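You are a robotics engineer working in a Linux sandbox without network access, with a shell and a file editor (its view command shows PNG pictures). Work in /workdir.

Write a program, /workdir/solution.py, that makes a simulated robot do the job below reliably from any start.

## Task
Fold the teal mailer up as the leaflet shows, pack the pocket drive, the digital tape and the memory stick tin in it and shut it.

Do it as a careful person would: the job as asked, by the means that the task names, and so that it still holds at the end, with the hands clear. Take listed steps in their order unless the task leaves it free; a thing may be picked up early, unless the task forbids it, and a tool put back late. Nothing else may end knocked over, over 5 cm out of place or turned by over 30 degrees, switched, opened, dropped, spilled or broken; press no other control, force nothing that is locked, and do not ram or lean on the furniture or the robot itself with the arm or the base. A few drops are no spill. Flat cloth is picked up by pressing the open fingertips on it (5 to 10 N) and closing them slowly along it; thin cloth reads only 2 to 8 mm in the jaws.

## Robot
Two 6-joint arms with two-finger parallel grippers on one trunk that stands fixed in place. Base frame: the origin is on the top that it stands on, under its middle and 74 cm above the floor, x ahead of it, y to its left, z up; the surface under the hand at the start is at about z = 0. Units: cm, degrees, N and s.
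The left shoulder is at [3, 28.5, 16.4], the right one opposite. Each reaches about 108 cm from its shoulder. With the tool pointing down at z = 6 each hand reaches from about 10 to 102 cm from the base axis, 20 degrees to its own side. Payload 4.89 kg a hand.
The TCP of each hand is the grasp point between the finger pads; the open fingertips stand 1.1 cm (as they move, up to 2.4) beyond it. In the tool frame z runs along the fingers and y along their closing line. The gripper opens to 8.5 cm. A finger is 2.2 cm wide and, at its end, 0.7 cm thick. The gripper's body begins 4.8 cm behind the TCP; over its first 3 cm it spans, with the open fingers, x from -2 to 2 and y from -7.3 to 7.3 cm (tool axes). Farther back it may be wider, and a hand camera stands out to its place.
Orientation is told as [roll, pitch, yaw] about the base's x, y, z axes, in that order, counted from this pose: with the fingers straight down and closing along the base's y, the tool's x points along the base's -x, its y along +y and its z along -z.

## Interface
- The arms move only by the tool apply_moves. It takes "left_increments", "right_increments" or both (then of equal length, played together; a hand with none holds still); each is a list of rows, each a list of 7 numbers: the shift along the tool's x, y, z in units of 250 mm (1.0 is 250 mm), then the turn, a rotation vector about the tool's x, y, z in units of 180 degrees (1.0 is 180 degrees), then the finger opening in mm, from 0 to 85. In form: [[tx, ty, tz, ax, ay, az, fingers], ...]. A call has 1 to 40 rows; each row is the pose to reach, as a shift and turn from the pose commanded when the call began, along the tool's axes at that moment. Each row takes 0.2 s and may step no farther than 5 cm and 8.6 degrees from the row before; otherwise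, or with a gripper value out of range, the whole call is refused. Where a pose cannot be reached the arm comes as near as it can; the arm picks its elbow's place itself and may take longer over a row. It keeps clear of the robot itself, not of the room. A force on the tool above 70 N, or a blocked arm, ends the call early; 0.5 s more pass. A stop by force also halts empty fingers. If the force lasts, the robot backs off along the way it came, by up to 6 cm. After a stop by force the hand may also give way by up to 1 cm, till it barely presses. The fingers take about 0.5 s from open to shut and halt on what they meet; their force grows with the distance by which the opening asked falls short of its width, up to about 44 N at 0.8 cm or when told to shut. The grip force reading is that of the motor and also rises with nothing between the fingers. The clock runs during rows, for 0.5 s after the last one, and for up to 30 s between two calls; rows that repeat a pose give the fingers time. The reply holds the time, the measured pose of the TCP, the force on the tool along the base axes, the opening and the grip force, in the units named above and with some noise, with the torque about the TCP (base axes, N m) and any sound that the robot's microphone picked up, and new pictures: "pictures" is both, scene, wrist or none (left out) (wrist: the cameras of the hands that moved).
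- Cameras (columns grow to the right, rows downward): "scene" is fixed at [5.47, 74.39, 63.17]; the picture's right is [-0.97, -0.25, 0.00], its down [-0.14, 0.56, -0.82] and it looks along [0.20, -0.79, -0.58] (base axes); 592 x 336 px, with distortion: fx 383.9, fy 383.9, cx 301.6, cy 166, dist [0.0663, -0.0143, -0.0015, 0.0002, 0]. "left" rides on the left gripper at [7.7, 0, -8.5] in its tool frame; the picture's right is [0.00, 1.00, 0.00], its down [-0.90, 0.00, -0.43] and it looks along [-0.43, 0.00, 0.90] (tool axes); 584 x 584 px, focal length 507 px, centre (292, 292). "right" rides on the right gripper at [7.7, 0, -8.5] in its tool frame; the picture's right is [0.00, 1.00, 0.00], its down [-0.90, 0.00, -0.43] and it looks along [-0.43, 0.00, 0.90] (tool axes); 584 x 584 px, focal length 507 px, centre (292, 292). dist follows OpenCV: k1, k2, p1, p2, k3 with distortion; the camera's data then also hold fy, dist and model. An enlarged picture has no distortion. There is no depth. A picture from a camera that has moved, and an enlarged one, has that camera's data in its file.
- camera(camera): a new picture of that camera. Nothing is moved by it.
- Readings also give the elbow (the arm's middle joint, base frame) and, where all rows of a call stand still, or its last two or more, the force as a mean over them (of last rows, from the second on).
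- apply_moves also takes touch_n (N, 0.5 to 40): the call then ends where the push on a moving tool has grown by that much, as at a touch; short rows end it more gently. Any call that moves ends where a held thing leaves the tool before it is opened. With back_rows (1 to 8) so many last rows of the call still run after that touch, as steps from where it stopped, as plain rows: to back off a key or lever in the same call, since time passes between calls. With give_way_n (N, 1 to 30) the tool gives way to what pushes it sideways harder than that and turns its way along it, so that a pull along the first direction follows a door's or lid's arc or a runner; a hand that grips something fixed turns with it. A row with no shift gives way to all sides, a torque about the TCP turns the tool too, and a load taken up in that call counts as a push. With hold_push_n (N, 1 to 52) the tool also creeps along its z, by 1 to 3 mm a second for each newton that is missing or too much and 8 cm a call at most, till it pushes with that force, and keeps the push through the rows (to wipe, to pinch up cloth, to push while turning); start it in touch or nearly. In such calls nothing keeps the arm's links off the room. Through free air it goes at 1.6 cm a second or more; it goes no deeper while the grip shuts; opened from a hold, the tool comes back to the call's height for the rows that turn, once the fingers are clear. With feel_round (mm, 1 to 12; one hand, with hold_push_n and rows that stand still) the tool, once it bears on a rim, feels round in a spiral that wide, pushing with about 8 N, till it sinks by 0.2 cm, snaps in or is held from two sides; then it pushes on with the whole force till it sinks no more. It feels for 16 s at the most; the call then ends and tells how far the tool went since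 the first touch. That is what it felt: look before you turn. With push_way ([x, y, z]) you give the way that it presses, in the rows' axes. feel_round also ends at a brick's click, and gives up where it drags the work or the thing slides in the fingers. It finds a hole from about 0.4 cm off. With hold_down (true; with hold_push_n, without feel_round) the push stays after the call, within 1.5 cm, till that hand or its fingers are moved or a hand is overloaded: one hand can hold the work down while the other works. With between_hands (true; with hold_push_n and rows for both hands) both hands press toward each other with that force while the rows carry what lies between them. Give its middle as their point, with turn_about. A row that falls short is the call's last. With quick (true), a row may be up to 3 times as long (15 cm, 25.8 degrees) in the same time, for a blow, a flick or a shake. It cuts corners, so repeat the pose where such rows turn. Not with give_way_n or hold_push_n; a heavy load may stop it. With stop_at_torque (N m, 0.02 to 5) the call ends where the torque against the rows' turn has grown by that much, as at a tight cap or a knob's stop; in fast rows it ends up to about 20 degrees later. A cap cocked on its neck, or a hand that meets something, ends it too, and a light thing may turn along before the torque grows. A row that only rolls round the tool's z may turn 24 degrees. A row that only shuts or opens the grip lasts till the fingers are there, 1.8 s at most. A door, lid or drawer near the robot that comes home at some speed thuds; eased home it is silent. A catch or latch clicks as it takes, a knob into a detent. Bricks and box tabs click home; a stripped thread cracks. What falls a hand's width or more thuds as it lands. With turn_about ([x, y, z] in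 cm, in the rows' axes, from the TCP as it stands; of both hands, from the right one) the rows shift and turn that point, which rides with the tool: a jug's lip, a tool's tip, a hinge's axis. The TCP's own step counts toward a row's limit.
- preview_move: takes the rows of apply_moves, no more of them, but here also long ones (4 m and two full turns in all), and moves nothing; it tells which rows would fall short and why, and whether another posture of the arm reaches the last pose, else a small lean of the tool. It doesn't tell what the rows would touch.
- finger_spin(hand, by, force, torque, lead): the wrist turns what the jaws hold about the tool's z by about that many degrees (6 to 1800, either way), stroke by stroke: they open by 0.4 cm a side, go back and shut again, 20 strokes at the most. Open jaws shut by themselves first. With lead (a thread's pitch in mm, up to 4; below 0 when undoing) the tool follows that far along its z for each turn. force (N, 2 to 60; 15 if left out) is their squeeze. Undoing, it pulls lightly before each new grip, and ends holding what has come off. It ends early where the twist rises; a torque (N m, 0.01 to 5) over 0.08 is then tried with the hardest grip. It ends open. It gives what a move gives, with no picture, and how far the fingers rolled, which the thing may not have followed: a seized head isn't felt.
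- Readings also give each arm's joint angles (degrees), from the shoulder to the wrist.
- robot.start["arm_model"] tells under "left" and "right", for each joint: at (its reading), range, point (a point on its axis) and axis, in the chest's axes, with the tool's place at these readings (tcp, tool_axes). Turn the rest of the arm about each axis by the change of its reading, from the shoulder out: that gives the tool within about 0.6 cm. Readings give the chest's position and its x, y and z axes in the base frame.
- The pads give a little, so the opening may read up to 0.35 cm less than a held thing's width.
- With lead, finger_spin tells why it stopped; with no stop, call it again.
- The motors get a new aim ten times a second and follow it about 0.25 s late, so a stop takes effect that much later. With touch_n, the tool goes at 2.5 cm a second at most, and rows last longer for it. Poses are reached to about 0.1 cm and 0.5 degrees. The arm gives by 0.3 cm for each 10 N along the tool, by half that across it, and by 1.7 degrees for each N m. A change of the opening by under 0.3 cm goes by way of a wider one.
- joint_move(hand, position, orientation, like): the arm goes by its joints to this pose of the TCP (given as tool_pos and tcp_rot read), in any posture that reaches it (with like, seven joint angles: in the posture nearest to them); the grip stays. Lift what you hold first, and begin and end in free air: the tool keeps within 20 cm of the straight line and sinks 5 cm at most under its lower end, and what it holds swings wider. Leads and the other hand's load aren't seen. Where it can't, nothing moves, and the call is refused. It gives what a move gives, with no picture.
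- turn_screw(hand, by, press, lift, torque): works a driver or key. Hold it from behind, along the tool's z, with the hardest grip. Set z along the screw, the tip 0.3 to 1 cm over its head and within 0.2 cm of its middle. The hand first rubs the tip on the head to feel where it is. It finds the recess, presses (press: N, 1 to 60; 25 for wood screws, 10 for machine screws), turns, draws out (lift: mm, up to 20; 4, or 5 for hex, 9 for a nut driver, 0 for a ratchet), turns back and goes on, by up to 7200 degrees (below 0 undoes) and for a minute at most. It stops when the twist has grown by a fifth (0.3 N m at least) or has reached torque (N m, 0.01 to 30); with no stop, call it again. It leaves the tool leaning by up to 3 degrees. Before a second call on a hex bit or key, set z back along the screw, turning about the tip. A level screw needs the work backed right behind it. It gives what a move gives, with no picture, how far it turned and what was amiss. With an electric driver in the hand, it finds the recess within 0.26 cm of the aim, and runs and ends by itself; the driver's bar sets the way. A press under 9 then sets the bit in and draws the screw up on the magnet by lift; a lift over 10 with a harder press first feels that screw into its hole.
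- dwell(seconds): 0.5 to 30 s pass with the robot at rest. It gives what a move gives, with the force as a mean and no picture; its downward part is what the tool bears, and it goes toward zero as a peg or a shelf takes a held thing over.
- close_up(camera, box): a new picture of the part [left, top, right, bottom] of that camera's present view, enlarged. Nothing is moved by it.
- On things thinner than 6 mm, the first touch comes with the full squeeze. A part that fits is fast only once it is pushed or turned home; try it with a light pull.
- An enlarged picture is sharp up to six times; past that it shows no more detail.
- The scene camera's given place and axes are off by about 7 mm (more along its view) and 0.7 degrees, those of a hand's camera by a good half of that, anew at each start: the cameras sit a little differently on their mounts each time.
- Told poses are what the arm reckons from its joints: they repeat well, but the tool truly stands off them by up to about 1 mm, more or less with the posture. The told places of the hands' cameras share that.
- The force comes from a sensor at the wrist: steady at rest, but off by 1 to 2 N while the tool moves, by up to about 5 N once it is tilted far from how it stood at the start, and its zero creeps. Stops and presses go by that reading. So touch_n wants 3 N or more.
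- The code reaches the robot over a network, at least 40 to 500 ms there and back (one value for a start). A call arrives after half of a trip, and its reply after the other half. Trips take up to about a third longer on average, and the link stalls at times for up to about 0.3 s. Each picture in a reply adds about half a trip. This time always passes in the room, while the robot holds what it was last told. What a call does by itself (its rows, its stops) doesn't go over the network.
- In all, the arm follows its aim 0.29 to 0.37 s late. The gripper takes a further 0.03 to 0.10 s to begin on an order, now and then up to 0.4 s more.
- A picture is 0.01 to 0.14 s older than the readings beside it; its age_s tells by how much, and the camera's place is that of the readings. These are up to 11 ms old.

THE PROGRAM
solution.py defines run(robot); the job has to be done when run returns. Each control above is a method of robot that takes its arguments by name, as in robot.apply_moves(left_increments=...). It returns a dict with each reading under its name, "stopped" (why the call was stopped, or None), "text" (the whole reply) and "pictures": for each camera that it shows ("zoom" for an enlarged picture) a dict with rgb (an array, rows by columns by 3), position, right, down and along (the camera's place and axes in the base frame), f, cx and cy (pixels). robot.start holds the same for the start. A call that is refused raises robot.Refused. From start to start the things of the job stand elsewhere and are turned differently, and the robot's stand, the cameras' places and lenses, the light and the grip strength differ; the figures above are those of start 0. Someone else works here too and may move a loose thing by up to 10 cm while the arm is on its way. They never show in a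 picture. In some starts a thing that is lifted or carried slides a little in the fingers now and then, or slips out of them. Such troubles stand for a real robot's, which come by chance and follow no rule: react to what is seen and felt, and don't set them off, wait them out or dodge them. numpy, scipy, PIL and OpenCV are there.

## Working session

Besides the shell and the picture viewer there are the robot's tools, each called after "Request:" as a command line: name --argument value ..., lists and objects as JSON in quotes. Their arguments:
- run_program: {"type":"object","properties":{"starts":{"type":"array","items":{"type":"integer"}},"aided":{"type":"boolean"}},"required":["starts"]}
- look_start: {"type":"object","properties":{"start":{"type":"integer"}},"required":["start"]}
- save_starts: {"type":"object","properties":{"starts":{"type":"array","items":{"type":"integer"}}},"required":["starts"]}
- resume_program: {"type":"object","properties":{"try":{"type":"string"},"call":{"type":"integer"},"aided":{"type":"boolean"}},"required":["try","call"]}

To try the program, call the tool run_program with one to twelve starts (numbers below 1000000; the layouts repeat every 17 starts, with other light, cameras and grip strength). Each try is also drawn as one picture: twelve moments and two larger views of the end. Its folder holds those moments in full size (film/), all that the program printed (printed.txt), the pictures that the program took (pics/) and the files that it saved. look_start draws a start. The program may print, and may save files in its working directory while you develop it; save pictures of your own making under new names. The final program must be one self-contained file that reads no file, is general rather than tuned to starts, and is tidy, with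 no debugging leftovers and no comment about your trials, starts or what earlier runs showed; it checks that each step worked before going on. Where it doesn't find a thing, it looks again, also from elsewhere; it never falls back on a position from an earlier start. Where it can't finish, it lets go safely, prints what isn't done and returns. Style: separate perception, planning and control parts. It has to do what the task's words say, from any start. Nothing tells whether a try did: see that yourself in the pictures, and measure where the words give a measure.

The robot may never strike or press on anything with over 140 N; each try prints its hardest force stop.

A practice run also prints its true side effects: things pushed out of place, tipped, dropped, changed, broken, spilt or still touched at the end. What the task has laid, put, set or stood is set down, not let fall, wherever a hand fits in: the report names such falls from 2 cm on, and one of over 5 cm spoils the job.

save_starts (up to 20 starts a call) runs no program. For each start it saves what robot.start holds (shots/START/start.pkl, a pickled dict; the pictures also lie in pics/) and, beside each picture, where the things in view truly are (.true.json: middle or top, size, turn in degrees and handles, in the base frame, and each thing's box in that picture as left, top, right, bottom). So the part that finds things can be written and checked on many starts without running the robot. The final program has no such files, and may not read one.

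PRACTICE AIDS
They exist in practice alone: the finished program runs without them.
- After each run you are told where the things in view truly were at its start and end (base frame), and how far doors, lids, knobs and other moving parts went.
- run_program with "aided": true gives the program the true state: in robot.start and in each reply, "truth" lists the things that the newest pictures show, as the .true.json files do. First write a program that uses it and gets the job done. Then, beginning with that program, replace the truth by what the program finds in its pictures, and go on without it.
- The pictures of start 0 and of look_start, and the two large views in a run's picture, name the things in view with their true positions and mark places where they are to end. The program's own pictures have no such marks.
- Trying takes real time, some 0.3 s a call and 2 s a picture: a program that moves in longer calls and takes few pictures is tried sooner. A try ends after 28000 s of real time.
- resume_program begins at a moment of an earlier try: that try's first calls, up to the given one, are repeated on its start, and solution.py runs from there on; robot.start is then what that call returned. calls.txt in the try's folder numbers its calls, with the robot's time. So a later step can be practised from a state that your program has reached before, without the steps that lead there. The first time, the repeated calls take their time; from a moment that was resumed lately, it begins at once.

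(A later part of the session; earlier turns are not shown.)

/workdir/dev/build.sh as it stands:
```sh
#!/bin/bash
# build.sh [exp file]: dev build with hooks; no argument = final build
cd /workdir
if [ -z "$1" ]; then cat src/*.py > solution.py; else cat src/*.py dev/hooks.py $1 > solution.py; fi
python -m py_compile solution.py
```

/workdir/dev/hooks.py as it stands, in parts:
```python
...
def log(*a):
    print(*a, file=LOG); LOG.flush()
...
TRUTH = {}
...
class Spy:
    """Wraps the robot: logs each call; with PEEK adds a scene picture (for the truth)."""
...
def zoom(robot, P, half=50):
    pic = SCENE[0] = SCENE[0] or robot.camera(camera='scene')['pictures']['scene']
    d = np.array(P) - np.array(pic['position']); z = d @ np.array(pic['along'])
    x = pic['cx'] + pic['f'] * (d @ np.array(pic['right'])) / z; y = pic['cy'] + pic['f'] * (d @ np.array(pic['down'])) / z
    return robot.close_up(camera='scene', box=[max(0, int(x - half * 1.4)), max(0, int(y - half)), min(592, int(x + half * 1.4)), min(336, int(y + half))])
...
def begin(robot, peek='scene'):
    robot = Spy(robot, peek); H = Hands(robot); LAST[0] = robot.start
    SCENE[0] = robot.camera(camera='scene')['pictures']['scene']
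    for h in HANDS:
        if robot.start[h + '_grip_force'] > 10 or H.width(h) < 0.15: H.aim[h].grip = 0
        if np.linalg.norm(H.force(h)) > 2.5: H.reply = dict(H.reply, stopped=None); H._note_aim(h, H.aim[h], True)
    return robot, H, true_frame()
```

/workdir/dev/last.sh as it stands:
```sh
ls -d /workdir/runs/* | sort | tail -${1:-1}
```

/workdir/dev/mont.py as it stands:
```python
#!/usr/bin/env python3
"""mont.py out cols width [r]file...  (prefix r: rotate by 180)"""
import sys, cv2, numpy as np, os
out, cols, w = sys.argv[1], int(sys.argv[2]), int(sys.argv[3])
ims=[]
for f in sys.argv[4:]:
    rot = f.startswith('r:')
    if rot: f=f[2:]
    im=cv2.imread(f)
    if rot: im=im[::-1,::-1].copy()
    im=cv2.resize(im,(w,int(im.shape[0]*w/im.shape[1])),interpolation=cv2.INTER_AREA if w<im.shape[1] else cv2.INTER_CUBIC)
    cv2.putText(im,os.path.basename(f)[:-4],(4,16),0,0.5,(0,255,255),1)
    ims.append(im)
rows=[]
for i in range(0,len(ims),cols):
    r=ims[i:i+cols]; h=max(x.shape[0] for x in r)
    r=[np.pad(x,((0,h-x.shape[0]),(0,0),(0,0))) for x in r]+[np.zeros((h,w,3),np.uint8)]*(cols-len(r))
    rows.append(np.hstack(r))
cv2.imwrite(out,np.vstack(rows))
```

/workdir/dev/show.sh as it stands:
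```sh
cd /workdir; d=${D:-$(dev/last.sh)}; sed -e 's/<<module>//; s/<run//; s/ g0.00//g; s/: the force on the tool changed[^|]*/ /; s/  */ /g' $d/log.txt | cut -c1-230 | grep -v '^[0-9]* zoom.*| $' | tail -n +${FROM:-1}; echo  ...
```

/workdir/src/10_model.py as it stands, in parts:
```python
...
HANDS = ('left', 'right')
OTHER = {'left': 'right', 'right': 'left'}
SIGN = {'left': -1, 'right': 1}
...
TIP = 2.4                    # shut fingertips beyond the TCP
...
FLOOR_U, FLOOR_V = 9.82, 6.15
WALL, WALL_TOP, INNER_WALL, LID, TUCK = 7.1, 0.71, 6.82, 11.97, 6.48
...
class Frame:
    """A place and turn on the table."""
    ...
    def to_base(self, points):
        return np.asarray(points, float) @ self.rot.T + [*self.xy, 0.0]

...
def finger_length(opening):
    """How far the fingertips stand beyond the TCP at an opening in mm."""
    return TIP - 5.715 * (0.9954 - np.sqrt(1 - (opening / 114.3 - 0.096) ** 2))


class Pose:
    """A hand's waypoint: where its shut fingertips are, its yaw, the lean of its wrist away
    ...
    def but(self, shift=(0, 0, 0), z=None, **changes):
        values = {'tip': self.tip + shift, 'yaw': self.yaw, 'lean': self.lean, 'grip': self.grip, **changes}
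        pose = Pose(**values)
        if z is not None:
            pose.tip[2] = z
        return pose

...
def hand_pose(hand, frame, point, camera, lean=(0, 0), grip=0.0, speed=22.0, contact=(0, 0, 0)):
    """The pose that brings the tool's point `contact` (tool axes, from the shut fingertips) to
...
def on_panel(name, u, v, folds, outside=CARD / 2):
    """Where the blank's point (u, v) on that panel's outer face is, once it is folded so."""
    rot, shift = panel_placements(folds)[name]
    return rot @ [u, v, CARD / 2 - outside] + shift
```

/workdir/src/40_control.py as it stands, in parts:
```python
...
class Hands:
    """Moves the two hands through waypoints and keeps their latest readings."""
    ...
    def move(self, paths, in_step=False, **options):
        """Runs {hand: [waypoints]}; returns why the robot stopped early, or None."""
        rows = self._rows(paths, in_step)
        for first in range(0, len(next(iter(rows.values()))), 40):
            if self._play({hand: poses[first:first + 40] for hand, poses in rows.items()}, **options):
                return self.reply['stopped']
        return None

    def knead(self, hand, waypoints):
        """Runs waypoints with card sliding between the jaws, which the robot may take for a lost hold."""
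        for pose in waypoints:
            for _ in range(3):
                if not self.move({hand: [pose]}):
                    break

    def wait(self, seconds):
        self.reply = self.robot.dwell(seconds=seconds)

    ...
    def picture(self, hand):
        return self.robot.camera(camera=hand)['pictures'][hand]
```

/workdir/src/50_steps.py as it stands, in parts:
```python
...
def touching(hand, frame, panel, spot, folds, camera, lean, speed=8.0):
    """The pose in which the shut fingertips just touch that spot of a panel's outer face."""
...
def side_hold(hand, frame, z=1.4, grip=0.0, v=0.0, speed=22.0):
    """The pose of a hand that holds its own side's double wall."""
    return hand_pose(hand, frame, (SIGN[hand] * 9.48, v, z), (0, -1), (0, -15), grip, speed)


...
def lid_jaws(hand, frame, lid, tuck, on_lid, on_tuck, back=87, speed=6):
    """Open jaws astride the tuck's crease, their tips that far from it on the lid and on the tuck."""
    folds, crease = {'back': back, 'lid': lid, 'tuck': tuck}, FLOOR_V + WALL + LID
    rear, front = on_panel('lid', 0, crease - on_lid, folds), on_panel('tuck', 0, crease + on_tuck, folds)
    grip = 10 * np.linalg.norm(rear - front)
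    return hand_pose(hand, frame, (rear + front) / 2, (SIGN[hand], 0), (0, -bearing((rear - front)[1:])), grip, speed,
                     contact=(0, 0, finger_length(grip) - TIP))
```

```bash
cd /workdir; cat > dev/exp.py <<'EOF'
def run(robot):
    robot, H, F = begin(robot)
    h, o = 'left', 'right'; s = -1
    END = FLOOR_V + WALL + LID + TUCK
    back = touching(o, F, 'back', (0, FLOOR_V + 1.5), {'back': 85}, (0.7, 0.7), (22, 38))
    J = lambda *a, **k: lid_jaws(h, F, *a, **k)
    H.move({o: [side_hold(o, F, 4, 25, -3.2)] * 2 + [side_hold(o, F, 10, 25, -4.7), side_hold(o, F, 11, 0, -5).but(F.rot @ (11, 0, 0)), back.but(F.rot @ (19, 2, 3)), back.but(F.rot @ (0, 2, 0)), back.but(speed=4)]})
    H.move({h: [J(-8, 40, 1, 6).but(z=28), J(-10, 45, 1, 6).but((0, 0, 1.5))]})
    H.move({h: [J(-5, 54, 1, 5.2), J(-3, 65, 1.3, 5), J(0, 75, 1.5, 4.8)]})
    H.knead(h, [J(2, 90, 2, 4.5), J(5, 108, 2.5, 4.5), J(20, 108, 3, 4.5), J(40, 108, 3.5, 4.5), J(56, 108, 4, 4.2)])
    H.knead(h, [J(67, 108, 4, 3.7), J(76, 100, 4, 3.0)])
    zoom(robot, F.to_base((0, 0, 8)), 50)
    def top(lid, lean, grip, speed=4):
        p = on_panel('lid', 0, FLOOR_V + WALL + LID - 4, {'back': 87, 'lid': lid})
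        return hand_pose(h, F, p, (s, 0), (0, lean), grip, speed, contact=(0, -s * grip / 20, finger_length(grip) - TIP))
    H.knead(h, [top(77, -18, 55), top(78, -5, 62)])
    H.move({h: [top(85, 8, 66)]})
    H.move({h: [top(90, 12, 66)]})
    H.move({h: [top(95, 12, 66, 1)]})
    H.wait(4)
    zoom(robot, F.to_base((0, 0, 8)), 50)
    H.move({h: [top(90, 12, 66, 2), top(80, 12, 66), top(70, 12, 66), top(50, 0, 66).but(F.rot @ (-20, 0, 3))], o: [back.but(F.rot @ (3, 3, 0)), back.but(F.rot @ (18, 3, 5))]})
    H.wait(5)
    zoom(robot, F.to_base((0, 0, 8)), 40)
    H.wait(15)
    zoom(robot, F.to_base((0, 0, 8)), 40)
EOF
dev/build.sh dev/exp.py
```

```text
(no output)
```

Request:
resume_program --try "029_start7" --call 146 --aided true

```text
start 7: the program ran to its end; ended at 442 s after 25 calls; force stops 0; side effects: none; picture: runs/031_start7/film.png
truly, at the start (base frame, cm): teal mailer middle [19.6, -12.7, 0.2], turned -78.0 degrees; pocket drive middle [7.8, 25.3, 1.3], turned -84.0 degrees; teal mailer inside top [20.0, -12.6, 0.3], turned -78.0 degrees; digital tape middle [16.4, 26.2, 1.3], turned -84.0 degrees; memory stick tin middle [24.7, 27.0, 1.4], turned -84.0 degrees; leaflet middle [62.0, -7.1, 13.3], turned -89.0 degrees; teal mailer tuck flap middle [47.3, -6.5, 0.2], turned to -0.0 degrees (shut 90.0, open 0.0); teal mailer left lid wing middle [35.9, 2.6, 0.2], turned to 0.0 degrees (shut 90.0, open 0.0); orange t-shirt middle [48.0, 38.9, 4.0], its own corners (two of the hem, then the upper outer ends) [[47.6, 30.8, 0.7], [45.7, 38.4, 0.6], [57.8, 40.5, 0.6], [40.7, 32.8, 0.8]], the middle of its top edge [53.3, 48.1, 0.7], 17% lying open; teal mailer lid middle [38.4, -8.5, 0.2], turned to -0.0 degrees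 (shut 90.0, open 0.0); shirt basket middle [49.0, 38.0, 3.0], turned -90.0 degrees; teal mailer left back ear middle [26.3, 1.4, 0.2], turned to 0.0 degrees (shut 90.0, open 0.0); teal mailer right lid wing middle [40.8, -19.6, 0.2], turned to 0.0 degrees (shut 90.0, open 0.0); teal mailer back wall middle [29.1, -10.6, 0.2], turned to -0.0 degrees (shut 90.0, open 0.0); teal mailer right back ear middle [31.6, -22.6, 0.2], turned to 0.0 degrees (shut 90.0, open 0.0); teal mailer left outer wall middle [16.7, 0.4, 0.2], turned to 0.0 degrees (shut 90.0, open 0.0)
truly, at the end (base frame, cm): teal mailer middle [29.8, -6.0, 0.2], turned -90.0 degrees; pocket drive middle [30.5, -5.8, 1.1], turned -180.0 degrees; teal mailer inside top [30.2, -6.0, 0.3], turned -90.0 degrees; digital tape middle [30.4, -5.9, 2.7], turned -180.0 degrees; memory stick tin middle [30.6, -5.8, 4.4], turned -180.0 degrees; teal mailer right back ear middle [33.4, -15.5, 3.7], turned to 89.5 degrees (shut 90.0, open 0.0); teal mailer left wall top middle [29.8, 3.5, 7.3], turned to 87.9 degrees (shut 90.0, open 0.0); teal mailer right wall top middle [29.8, -15.5, 7.3], turned to 84.1 degrees (shut 90.0, open 0.0); teal mailer right outer wall middle [29.8, -15.9, 3.7], turned to 89.6 degrees (shut 90.0, open 0.0); teal mailer right lid wing middle [30.4, -14.4, 4.4], turned to 95.7 degrees (shut 90.0, open 0.0); teal mailer right inner wall middle [29.8, -15.1, 3.8], turned to 95.3 degrees (shut 90.0, open 0.0); teal mailer left outer wall middle [29.8, 3.9, 3.7], turned to 89.6 degrees (shut 90.0, open 0.0); teal mailer left front ear middle [26.0, 3.5, 3.8], turned to 89.5 degrees (shut 90.0, open 0.0); teal mailer left inner wall middle [29.8, 3.1, 3.8], turned to 91.5 degrees (shut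 90.0, open 0.0); teal mailer left lid wing middle [30.4, 2.4, 4.4], turned to 96.2 degrees (shut 90.0, open 0.0); teal mailer right front ear middle [26.1, -15.5, 3.8], turned to 89.5 degrees (shut 90.0, open 0.0)
truly, parts that move: teal mailer tuck flap turns from 90 (shut) to 0 (open) degrees: -0 at the start, -0 to 105.3 on the way, 83.7 at the end; teal mailer left lid wing turns from 90 (shut) to 0 (open) degrees: 0 at the start, 0 to 96.2 on the way, 96.2 at the end; teal mailer lid turns from 90 (shut) to 0 (open) degrees: -0 at the start, -0 to 95.4 on the way, 95.4 at the end; teal mailer left back ear turns from 90 (shut) to 0 (open) degrees: 0 at the start, 0 to 0 on the way, 0 at the end; teal mailer right lid wing turns from 90 (shut) to 0 (open) degrees: 0 at the start, 0 to 95.9 on the way, 95.7 at the end; teal mailer back wall turns from 90 (shut) to 0 (open) degrees: -0 at the start, -0 to 86.8 on the way, 86.8 at the end; teal mailer right back ear turns from 90 (shut) to 0 (open) degrees: 0 at the start, 0 to 89.6 on the way, 89.5 at the end; teal mailer left outer wall turns from 90 (shut) to 0 (open) degrees: 0 at the start, 0 to 89.6 on the way, 89.6 at the end
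```

```bash
cd /workdir; dev/show.sh 2 650
```

```text
start M[29.9, -6.0, 0.2] y-90 t0 F=84 B=86 L=2 T=54 rfe=90 rbe=90 ro=90 rt=85 ri=95 lw=96 rw=96 drive[30.6, -5.8, 1.1] y-180 t0 tape[30.4, -6.0, 2.7] y-180 t0 tin[30.4, -5.9, 4.4] y-180 t0
1 begin None | 
2 run 390.4 R(-0.0 7.4 1.52) f(1 1 0) | lo=90 lt=88 li=91
3 run 394.8 L(-0.0 7.0 22.18) g6.92 f(0 0 0) | 
4 run 396.7 L(-0.0 4.8 18.99) g5.65 f(2 1 2) | L=5 T=67
5 knead 397.9 L(-0.0 4.4 18.15) g5.15 f(1 0 2) | T=85
6 knead 399.0 L(0.0 4.1 17.15) g4.72 f(2 1 4) | L=8 T=104
7 knead 400.4 L(-0.0 1.7 15.95) g4.80 f(1 1 3) rf(0 2 -1) | L=20
8 knead 401.9 L(0.0 -0.8 13.50) g5.15 f(0 -1 5) | L=39 T=105
9 knead 403.2 L(0.0 -2.1 11.22) g5.15 f(2 -1 5) | L=54
10 knead 404.7 L(-0.0 -2.7 9.78) g4.88 f(0 1 3) stopped in row 2 (left hand): the held thing left the tool; the commanded pose is now the measured one | M[30.0, -6.0, 0.2] y-90 t0 L=66 T=104 drive[30.8, -5.8, 1.1] y-180 t0 tape[30
11 knead 405.6 L(-0.0 -2.7 9.72) g4.88 f(0 0 4) | 
12 knead 406.7 L(0.0 -3.2 8.57) g4.85 f(0 -1 5) | L=75 T=95 tape[30.6, -6.0, 2.7] y-180 t0 tin[30.7, -5.9, 4.4] y-180 t0
14 knead 408.4 L(0.0 -3.6 8.42) g5.55 f(1 1 4) | M[29.9, -6.0, 0.2] y-90 t0 drive[30.6, -5.8, 1.1] y-180 t0 tape[30.5, -6.0, 2.7] y-180 t0
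15 knead 409.6 L(-0.0 -4.1 8.73) g6.28 f(0 1 3) | M[29.8, -6.0, 0.2] y-90 t0 tape[30.4, -5.9, 2.7] y-180 t0 tin[30.6, -5.8, 4.4] y-180 t0
16 run 410.7 L(0.0 -4.6 8.40) g6.60 f(-1 0 4) | L=84 T=92 drive[30.5, -5.8, 1.1] y-180 t0
17 run 411.6 L(0.0 -4.7 7.88) g6.60 f(1 0 3) | L=90 T=88
18 run 413.2 L(0.0 -4.7 7.21) g6.60 f(0 0 3) | L=95 T=84
19 wait 417.8 lf(0 0 3) | 
20 zoom None | lfe=90
21 run 420.8 L(-20.0 -2.4 15.12) g6.60 f(1 0 1) R(17.9 10.5 6.50) f(0 2 0) | 
22 wait 426.3 | 
24 wait 442.0 | 
/workdir/runs/031_start7
171 442.1 s close_up
```

View /workdir/tmp/m.png

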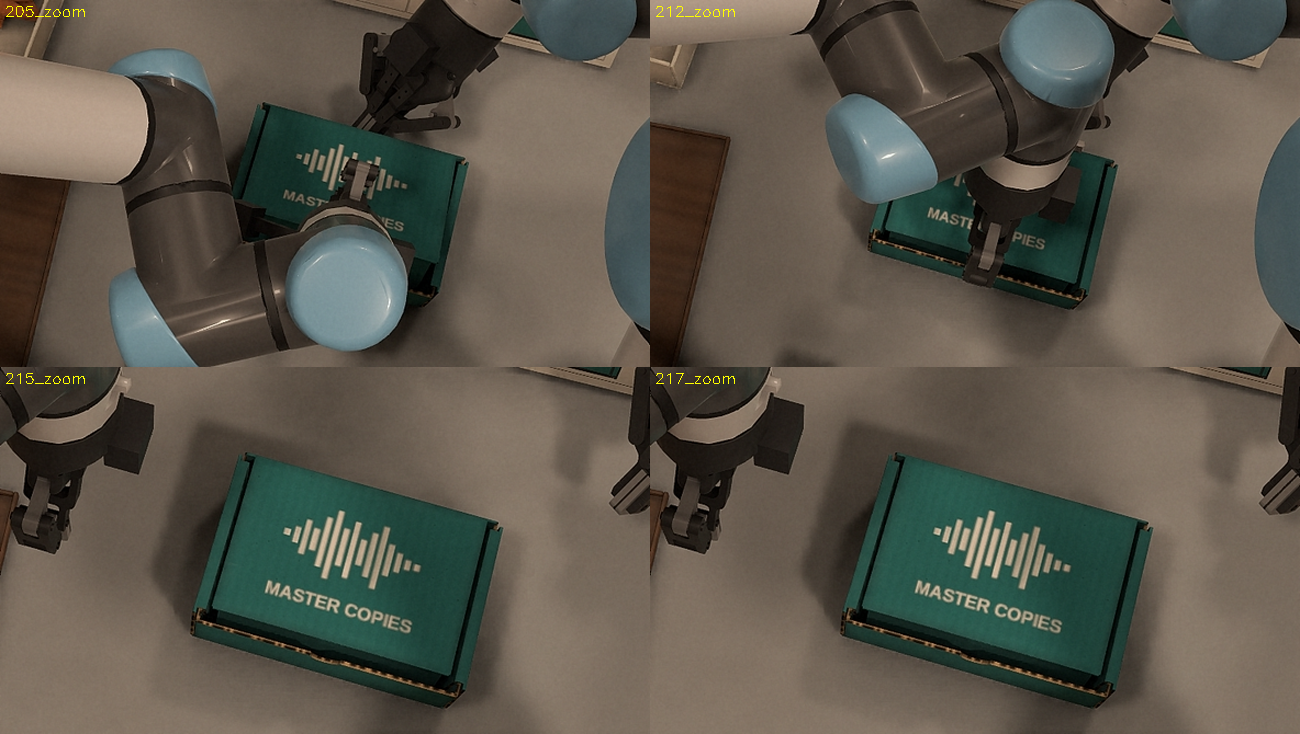

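```bash
cd /workdir; cp dev/exp.py dev/exp_close2.py
cat dev/mosaic.py; cat dev/views.py; ls runs/014_start6 shots/6 shots/6/pics; python dev/mont.py tmp/m.png 2 700 shots/6/pics/000_scene.png shots/7/pics/000_scene.png shots/0/pics/000_scene.png shots/13/pics/000_scene.png
```

```text
import sys,glob,pickle,numpy as np,cv2
S=5.0
X,Y=np.meshgrid(np.arange(85,-25,-1/S),np.arange(65,-65,-1/S),indexing='ij')
outs=[]
for d in sys.argv[1:]:
    out=np.zeros(X.shape+(3,),np.uint8); best=np.full(X.shape,1e9)
    for f in sorted(glob.glob(d+'/view*.pkl')):
        pic=pickle.load(open(f,'rb'))['pic']
        D=np.stack([X,Y,0*X],-1)-pic['position']; z=D@np.array(pic['along'])
        u=pic['cx']+pic['f']*(D@np.array(pic['right']))/z; v=pic['cy']+pic['f']*(D@np.array(pic['down']))/z
        ok=(z>0)&(u>0)&(u<583)&(v>0)&(v<400)
        c=np.where(ok,np.hypot(D[...,0],D[...,1])/-D[...,2],1e9)
        im=cv2.remap(pic['rgb'][:,:,::-1].copy(),u.astype('f'),v.astype('f'),1)
        m=c<best; out[m]=im[m]; best=np.minimum(best,c)
    for x in range(-20,85,10):
        cv2.line(out,(0,int((85-x)*S)),(8,int((85-x)*S)),(0,255,255)); cv2.putText(out,str(x),(10,int((85-x)*S)+4),0,0.35,(0,255,255))
    for y in range(-60,65,10):
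        cv2.line(out,(int((65-y)*S),0),(int((65-y)*S),8),(0,255,255)); cv2.putText(out,str(y),(int((65-y)*S)-8,20),0,0.35,(0,255,255))
        for x in range(-20,85,10): cv2.circle(out,(int((65-y)*S),int((85-x)*S)),1,(0,255,255))
    outs.append(out)
cv2.imwrite('tmp/m.png',np.hstack(outs))
import sys,pickle,cv2,numpy as np
out,cols,w=sys.argv[1],int(sys.argv[2]),int(sys.argv[3]); ims=[]
for f in sys.argv[4:]:
    im=cv2.resize(pickle.load(open(f,'rb'))['pic']['rgb'][::-1,::-1,::-1],(w,w),interpolation=cv2.INTER_AREA); cv2.putText(im,f[-18:-4],(4,16),0,0.5,(0,255,255)); ims.append(im)
ims+=[ims[0]*0]*(-len(ims)%cols)
cv2.imwrite(out,np.vstack([np.hstack(ims[i:i+cols]) for i in range(0,len(ims),cols)]))
runs/014_start6:
calls.txt
film
film.png
log.txt
pics
printed.txt
solution.py
view002.pkl
view003.pkl
view005.pkl
view006.pkl
view008.pkl
view009.pkl

shots/6:
pics
start.pkl

shots/6/pics:
000_left.json
000_left.png
000_left.true.json
000_right.json
000_right.png
000_right.true.json
000_scene.json
000_scene.png
000_scene.true.json
```

View /workdir/tmp/m.png

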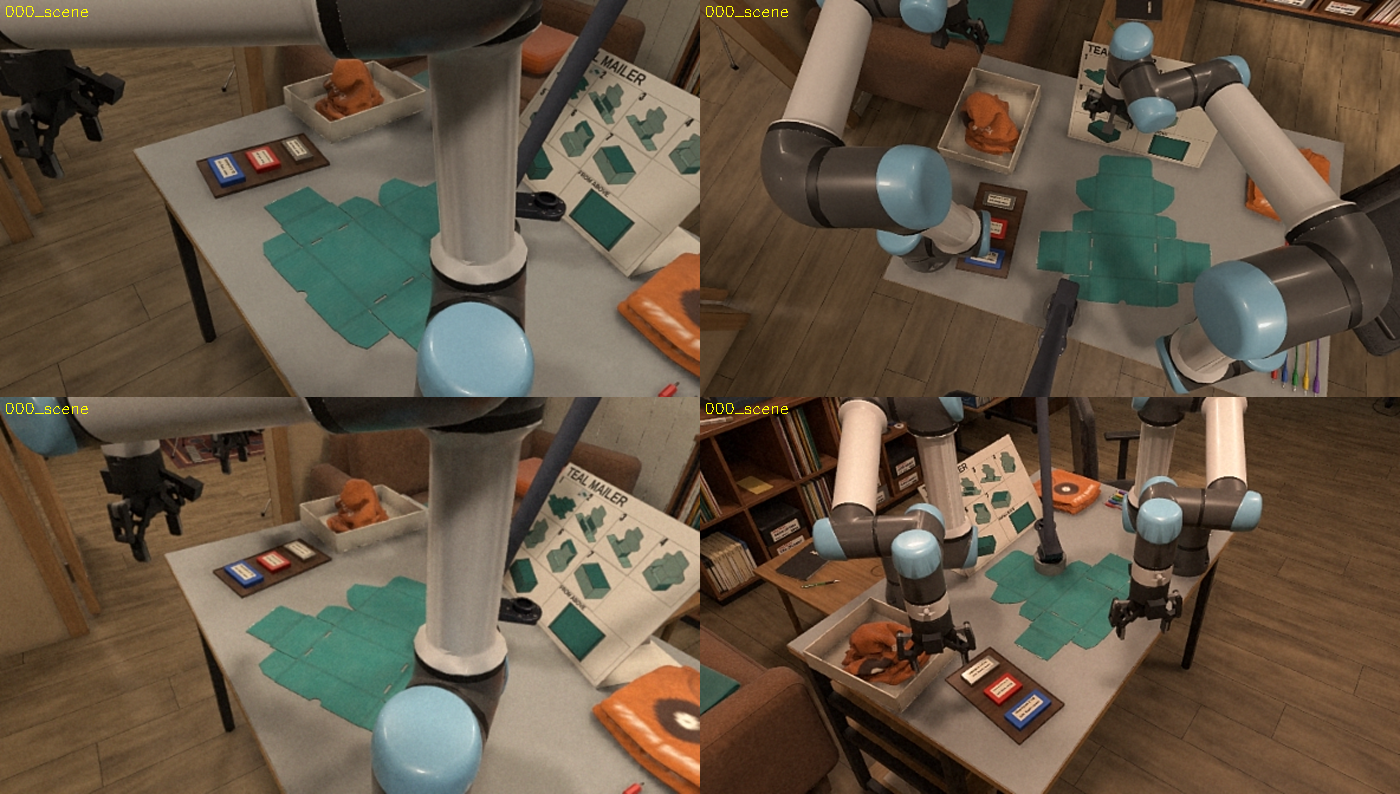

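```bash
cd /workdir; cat dev/plan_view.py; python - <<'EOF'
import json,pickle,glob
for s in list(range(17))+[30,47,64,81,98]:
    T={}
    for f in glob.glob(f'shots/{s}/pics/*.true.json'):
        d=json.load(open(f))
        for t in (d if isinstance(d,list) else d['things']): T[t['name']]=t
    st=pickle.load(open(f'shots/{s}/start.pkl','rb'))
    g=lambda n:(f"{T[n]['centre'][0]:.0f},{T[n]['centre'][1]:.0f},{T[n]['yaw']:.0f}" if n in T else '-')
    print(s,'M',g('teal mailer'),'dr',g('pocket drive'),'ta',g('digital tape'),'tin',g('memory stick tin'),'leaf',g('leaflet'),'bask',g('shirt basket'),'L',[round(x) for x in st['left_tool_pos']],round(st['left_tcp_rot'][2]),'R',[round(x) for x in st['right_tool_pos']],round(st['right_tcp_rot'][2]),[round(x) for x in st['chest position']])
print(sorted(T))
print(json.dumps(st['arm_model']['right']))
EOF
```

```text
import json,glob,numpy as np,cv2
half=[(0,-13.25),(9.5,-13.25),(12.3,-13.1),(15.05,-11.5),(15.05,-6.3),(16.9,-6.2),(24.5,-5.6),(24.5,5.6),(16.9,6.2),(15.05,6.3),(15.05,11.5),(12.3,13.1),(8.7,13.4),(11.5,15),(13.3,16.8),(14.85,18.7),(14.85,22.4),(8.7,24.6),(8.25,25.2),(8.25,31.7),(0,31.7)]
OUT=np.array(half+[(-u,v) for u,v in half[::-1]])
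def R(a): a=np.radians(a); return np.array([[np.cos(a),-np.sin(a)],[np.sin(a),np.cos(a)]])
S=2.6
def px(P): P=np.atleast_2d(P); return np.stack([(65-P[:,1])*S,(75-P[:,0])*S],1).astype(np.int32)
ims=[]
for s in range(17):
    T={}
    for f in glob.glob(f'shots/{s}/pics/*.true.json'):
        d=json.load(open(f))
        for t in (d if isinstance(d,list) else d['things']): T[t['name']]=t
    im=np.full((int(100*S),int(130*S),3),255,np.uint8)
    for c,r in (((0,0),5),((6,42),7.5),((6,-42),7.5)): cv2.circle(im,tuple(px(np.array(c))[0].tolist()),int(r*S),(0,0,0),1)
    m=T.get('teal mailer')
    if m:
        cv2.polylines(im,[px(OUT@R(m['yaw']).T+m['centre'][:2])],True,(120,120,0),1)
        cv2.putText(im,f"{s} {m['centre'][:2]} {m['yaw']}",(2,250),0,0.45,(0,0,0))
    for n,t in T.items():
        if not n.startswith('teal') and 'size' in t:
            a,b=t['size'][:2]; cv2.polylines(im,[px(np.array([[a,b],[-a,b],[-a,-b],[a,-b]])/2@R(t['yaw']).T+t['centre'][:2])],True,(0,0,200),1)
    cv2.rectangle(im,(0,0),(im.shape[1]-1,im.shape[0]-1),(0,0,0))
    ims.append(im)
ims+= [ims[0]*0]*3
cv2.imwrite('tmp/plan.png',np.vstack([np.hstack(ims[i:i+4]) for i in range(0,20,4)]))
0 M 22,10,161 dr 56,-12,145 ta 51,-19,145 tin 46,-26,145 leaf - bask 35,-47,135 L [53, 18, 26] 0 R [63, -28, 23] 0 [0, 0, 16]
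1 M 17,-6,-73 dr 9,28,-89 ta 17,28,-89 tin 26,28,-89 leaf 62,-10,-92 bask 49,38,-90 L [49, 63, 34] 0 R [47, 5, 28] 0 [0, 0, 16]
2 M 28,5,122 dr 58,-13,133 ta 52,-19,133 tin 46,-25,133 leaf - bask 35,-47,135 L [54, 13, 29] 0 R [48, -29, 34] 0 [0, 0, 16]
3 M 15,-7,-110 dr 8,26,-89 ta 17,26,-89 tin 25,26,-89 leaf 62,-11,-89 bask 49,38,-90 L [44, 57, 34] 0 R [47, 9, 25] 0 [0, 0, 16]
4 M 19,-14,-73 dr 10,24,-83 ta 18,25,-83 tin 26,26,-83 leaf 62,-11,-91 bask 49,38,-90 L [51, 41, 32] 0 R [55, -11, 30] 0 [0, 0, 16]
5 M 18,-6,-60 dr 8,28,-88 ta 17,28,-88 tin 25,28,-88 leaf 62,-11,-91 bask 49,38,-90 L [44, 47, 24] 0 R [39, 4, 32] 0 [0, 0, 16]
6 M 23,10,139 dr 57,-12,128 ta 50,-17,128 tin 44,-22,128 leaf - bask 35,-47,135 L [60, 24, 29] 0 R [56, -33, 29] 0 [0, 0, 16]
7 M 20,-13,-78 dr 8,25,-84 ta 16,26,-84 tin 25,27,-84 leaf 62,-7,-89 bask 49,38,-90 L [54, 42, 30] 0 R [47, 1, 24] 0 [0, 0, 16]
8 M 16,-13,-79 dr 8,27,-101 ta 17,26,-101 tin 25,24,-101 leaf 62,-6,-89 bask 49,38,-90 L [32, 73, 29] 0 R [47, 3, 26] 0 [0, 0, 16]
9 M 20,-7,-96 dr 8,28,-89 ta 16,28,-89 tin 25,29,-89 leaf 62,-9,-90 bask 49,38,-90 L [52, 62, 32] 0 R [47, 6, 29] 0 [0, 0, 16]
10 M 20,-13,-55 dr 9,26,-91 ta 17,26,-91 tin 26,26,-91 leaf 61,-15,-93 bask 49,38,-90 L [58, 46, 24] 0 R [47, -1, 34] 0 [0, 0, 16]
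11 M 18,-7,-96 dr 8,27,-97 ta 16,26,-97 tin 25,25,-97 leaf 62,-9,-89 bask 49,38,-90 L [41, 53, 34] 0 R [47, 9, 34] 0 [0, 0, 16]
12 M 19,-12,-83 dr 9,25,-82 ta 17,26,-82 tin 26,28,-82 leaf 62,-8,-91 bask 49,38,-90 L [47, 48, 30] 0 R [56, -5, 32] 0 [0, 0, 16]
13 M 18,6,133 dr 53,-15,125 ta 46,-20,125 tin 40,-25,125 leaf - bask 29,-48,140 L [55, 10, 25] 0 R [55, -32, 23] 0 [0, 0, 16]
14 M 17,-8,-102 dr 10,25,-93 ta 18,25,-93 tin 27,24,-93 leaf 62,-15,-92 bask 49,38,-90 L [49, 62, 25] 0 R [47, 1, 33] 0 [0, 0, 16]
15 M 21,-13,-57 dr - ta 17,28,-88 tin 25,28,-88 leaf 62,-12,-91 bask - L [32, 73, 30] 0 R [56, -6, 24] 0 [0, 0, 16]
16 M 16,-12,-100 dr 9,28,-90 ta 17,28,-90 tin 26,28,-90 leaf 62,-11,-88 bask 49,38,-90 L [45, 61, 30] 0 R [47, 2, 24] 0 [0, 0, 16]
30 M 18,6,133 dr 53,-15,125 ta 46,-20,125 tin 40,-25,125 leaf - bask 29,-48,140 L [56, 7, 30] 0 R [66, -46, 25] 0 [0, 0, 16]
47 M 18,6,133 dr 53,-15,125 ta 46,-20,125 tin 40,-25,125 leaf - bask 29,-48,140 L [55, 12, 27] 0 R [51, -40, 28] 0 [0, 0, 16]
64 M 18,6,133 dr 53,-15,125 ta 46,-20,125 tin 40,-25,125 leaf - bask 29,-48,140 L [54, 15, 31] 0 R [61, -45, 29] 0 [0, 0, 16]
81 M 18,6,133 dr 53,-15,125 ta 46,-20,125 tin 40,-25,125 leaf - bask 29,-48,140 L [62, 6, 25] 0 R [49, -33, 24] 0 [0, 0, 16]
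98 M 18,6,133 dr 53,-15,125 ta 46,-20,125 tin 40,-25,125 leaf - bask 29,-48,140 L [55, 10, 33] 0 R [46, -39, 31] 0 [0, 0, 16]
['digital tape', 'memory stick tin', 'orange t-shirt', 'outgoing tray', 'pocket drive', 'shirt basket', 'teal mailer', 'teal mailer front wall', 'teal mailer inside', 'teal mailer left front ear', 'teal mailer left inner wall', 'teal mailer left wall top']
{"at": [-15.23, -14.89, 0.0, 108.74, 93.92, 89.95, -15.21], "range": [[-170.0, 170.0], [-95.0, 112.0], [0.0, 0.0], [2.0, 164.0], [-66.0, 273.0], [-170.0, 170.0], [-175.0, 175.0]], "point": [[6.0, -42.0, 0.0], [9.63, -28.68, 0.0], [9.63, -28.68, 0.0], [-4.36, -38.45, 41.08], [33.38, -48.73, 38.45], [36.72, -36.48, 38.45], [46.38, -39.1, 28.46]], "axis": [[0.0, 0.0, 1.0], [0.2628, 0.9649, 0.0], [0.0, 0.0, 0.0], [0.2628, 0.9649, 0.0], [-0.2628, -0.9649, 0.0], [-0.9649, 0.2628, -0.0014], [0.0015, 0.0005, -1.0]], "slides": [false, false, false, false, false, false, false], "tcp": [46.4, -39.09, 14.26], "tool_axes": [[-1.0, 0.0004, -0.0015], [0.0004, 1.0, 0.0005], [0.0015, 0.0005, -1.0]]}
```

```bash
cd /workdir; python dev/mosaic.py runs/014_start7 runs/014_start6; python dev/views.py tmp/v.png 3 440 runs/014_start6/view*.pkl
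```

```text
(no output)
```

View /workdir/tmp/m.png

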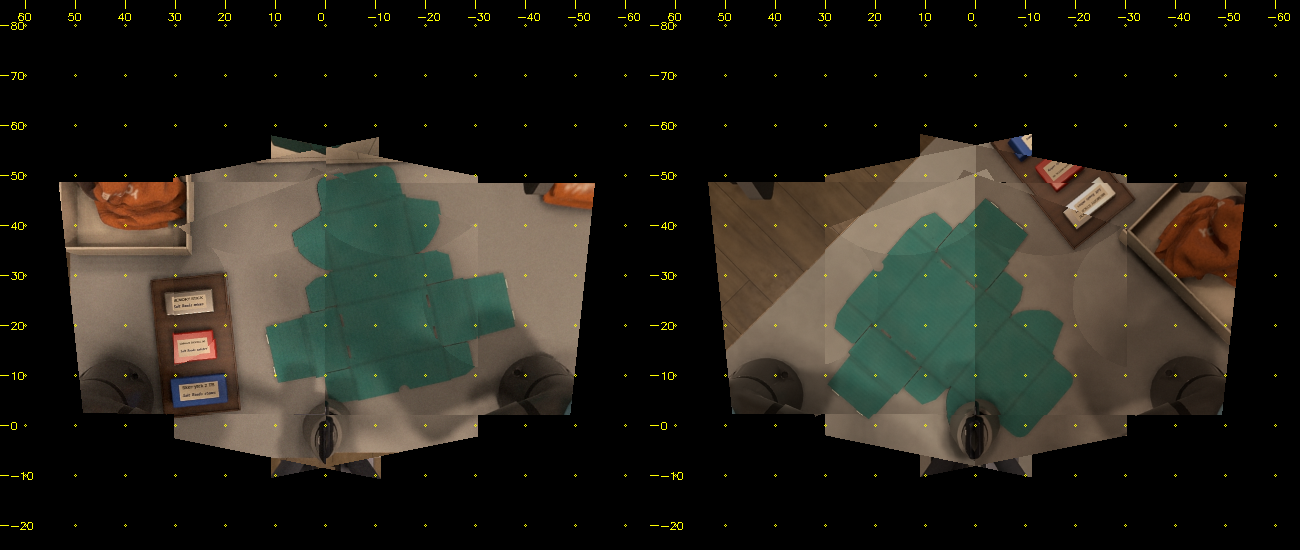

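View /workdir/tmp/v.png

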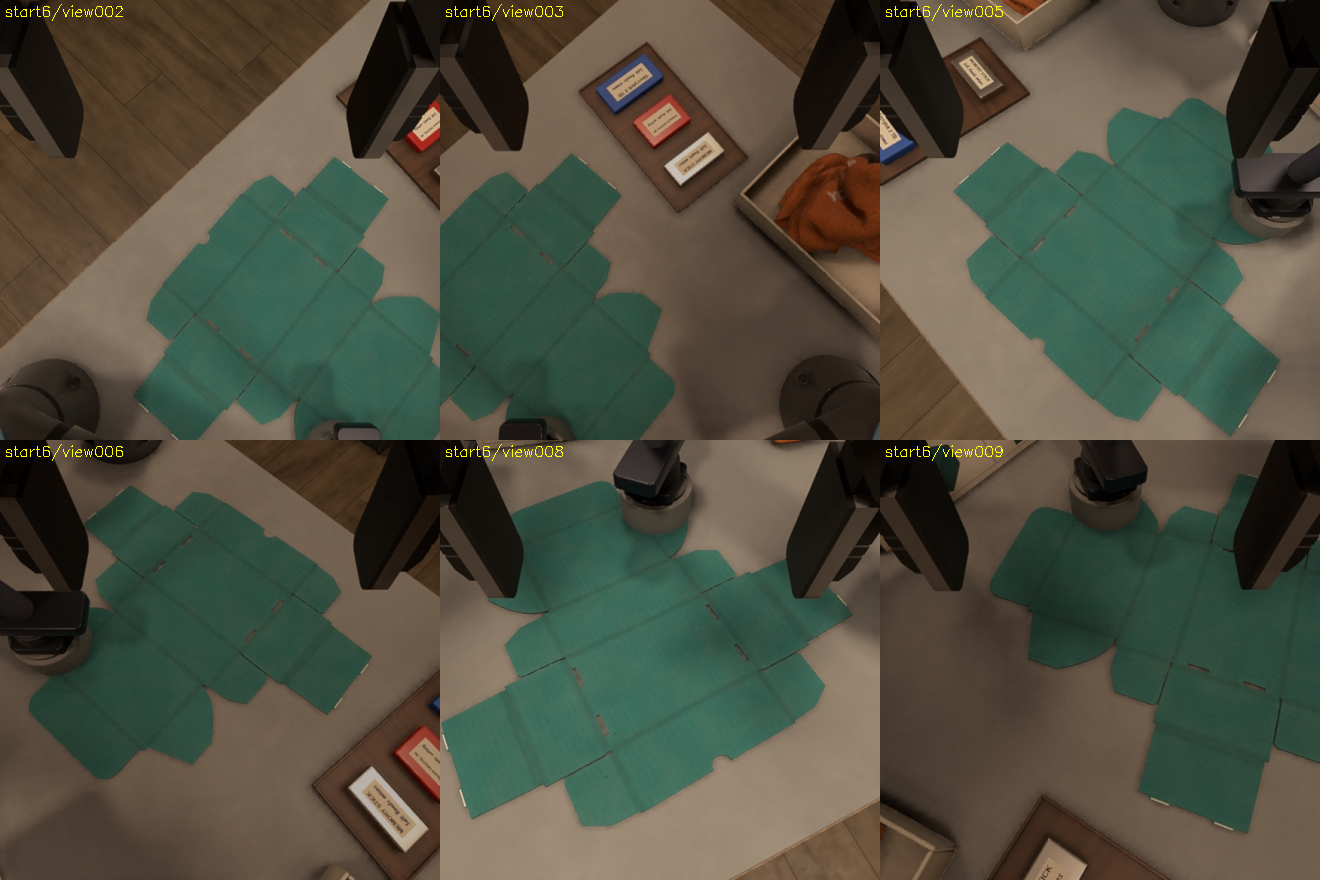

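```bash
cd /workdir
cat > dev/exp.py <<'EOF'
def run(robot):
    robot = Spy(robot, None); H = Hands(robot); LAST[0] = robot.start
    H.move({h: [H.aim[h].but(z=44), Pose((28, -17 * SIGN[h], 48), 0, (15, 0), 85)] for h in HANDS})
    for h in HANDS: H.picture(h)
    H.move({h: [Pose((24, -15 * SIGN[h], 40), 90 * SIGN[h], grip=85)] for h in HANDS})
    for h in HANDS: H.picture(h)
    H.move({h: [Pose((34, -13 * SIGN[h], 30), 155 * SIGN[h], grip=85)] for h in HANDS})
    for h in HANDS: H.picture(h)
    h = 'left' if TRUTH['digital tape']['centre'][1] > 0 else 'right'
    o = OTHER[h]
    H.move({o: [Pose((36, -24 * SIGN[o], 32), 0, grip=85)], h: [Pose((34, -13 * SIGN[h], 30), 60 * SIGN[h], grip=85)]})
    for name in ('memory stick tin', 'digital tape', 'pocket drive'):
        t = TRUTH[name]; I = Frame(*t['centre'][:2], t['yaw'] + 90)
        for z in (14, 6):
            try:
                H.move({h: [hand_pose(h, I, (0, 0.3, z), (0, -1), (0, -28), 85)]})
            except Failure as e: log(e)
            H.picture(h)
EOF
dev/build.sh dev/exp.py
```

```text
(no output)
```

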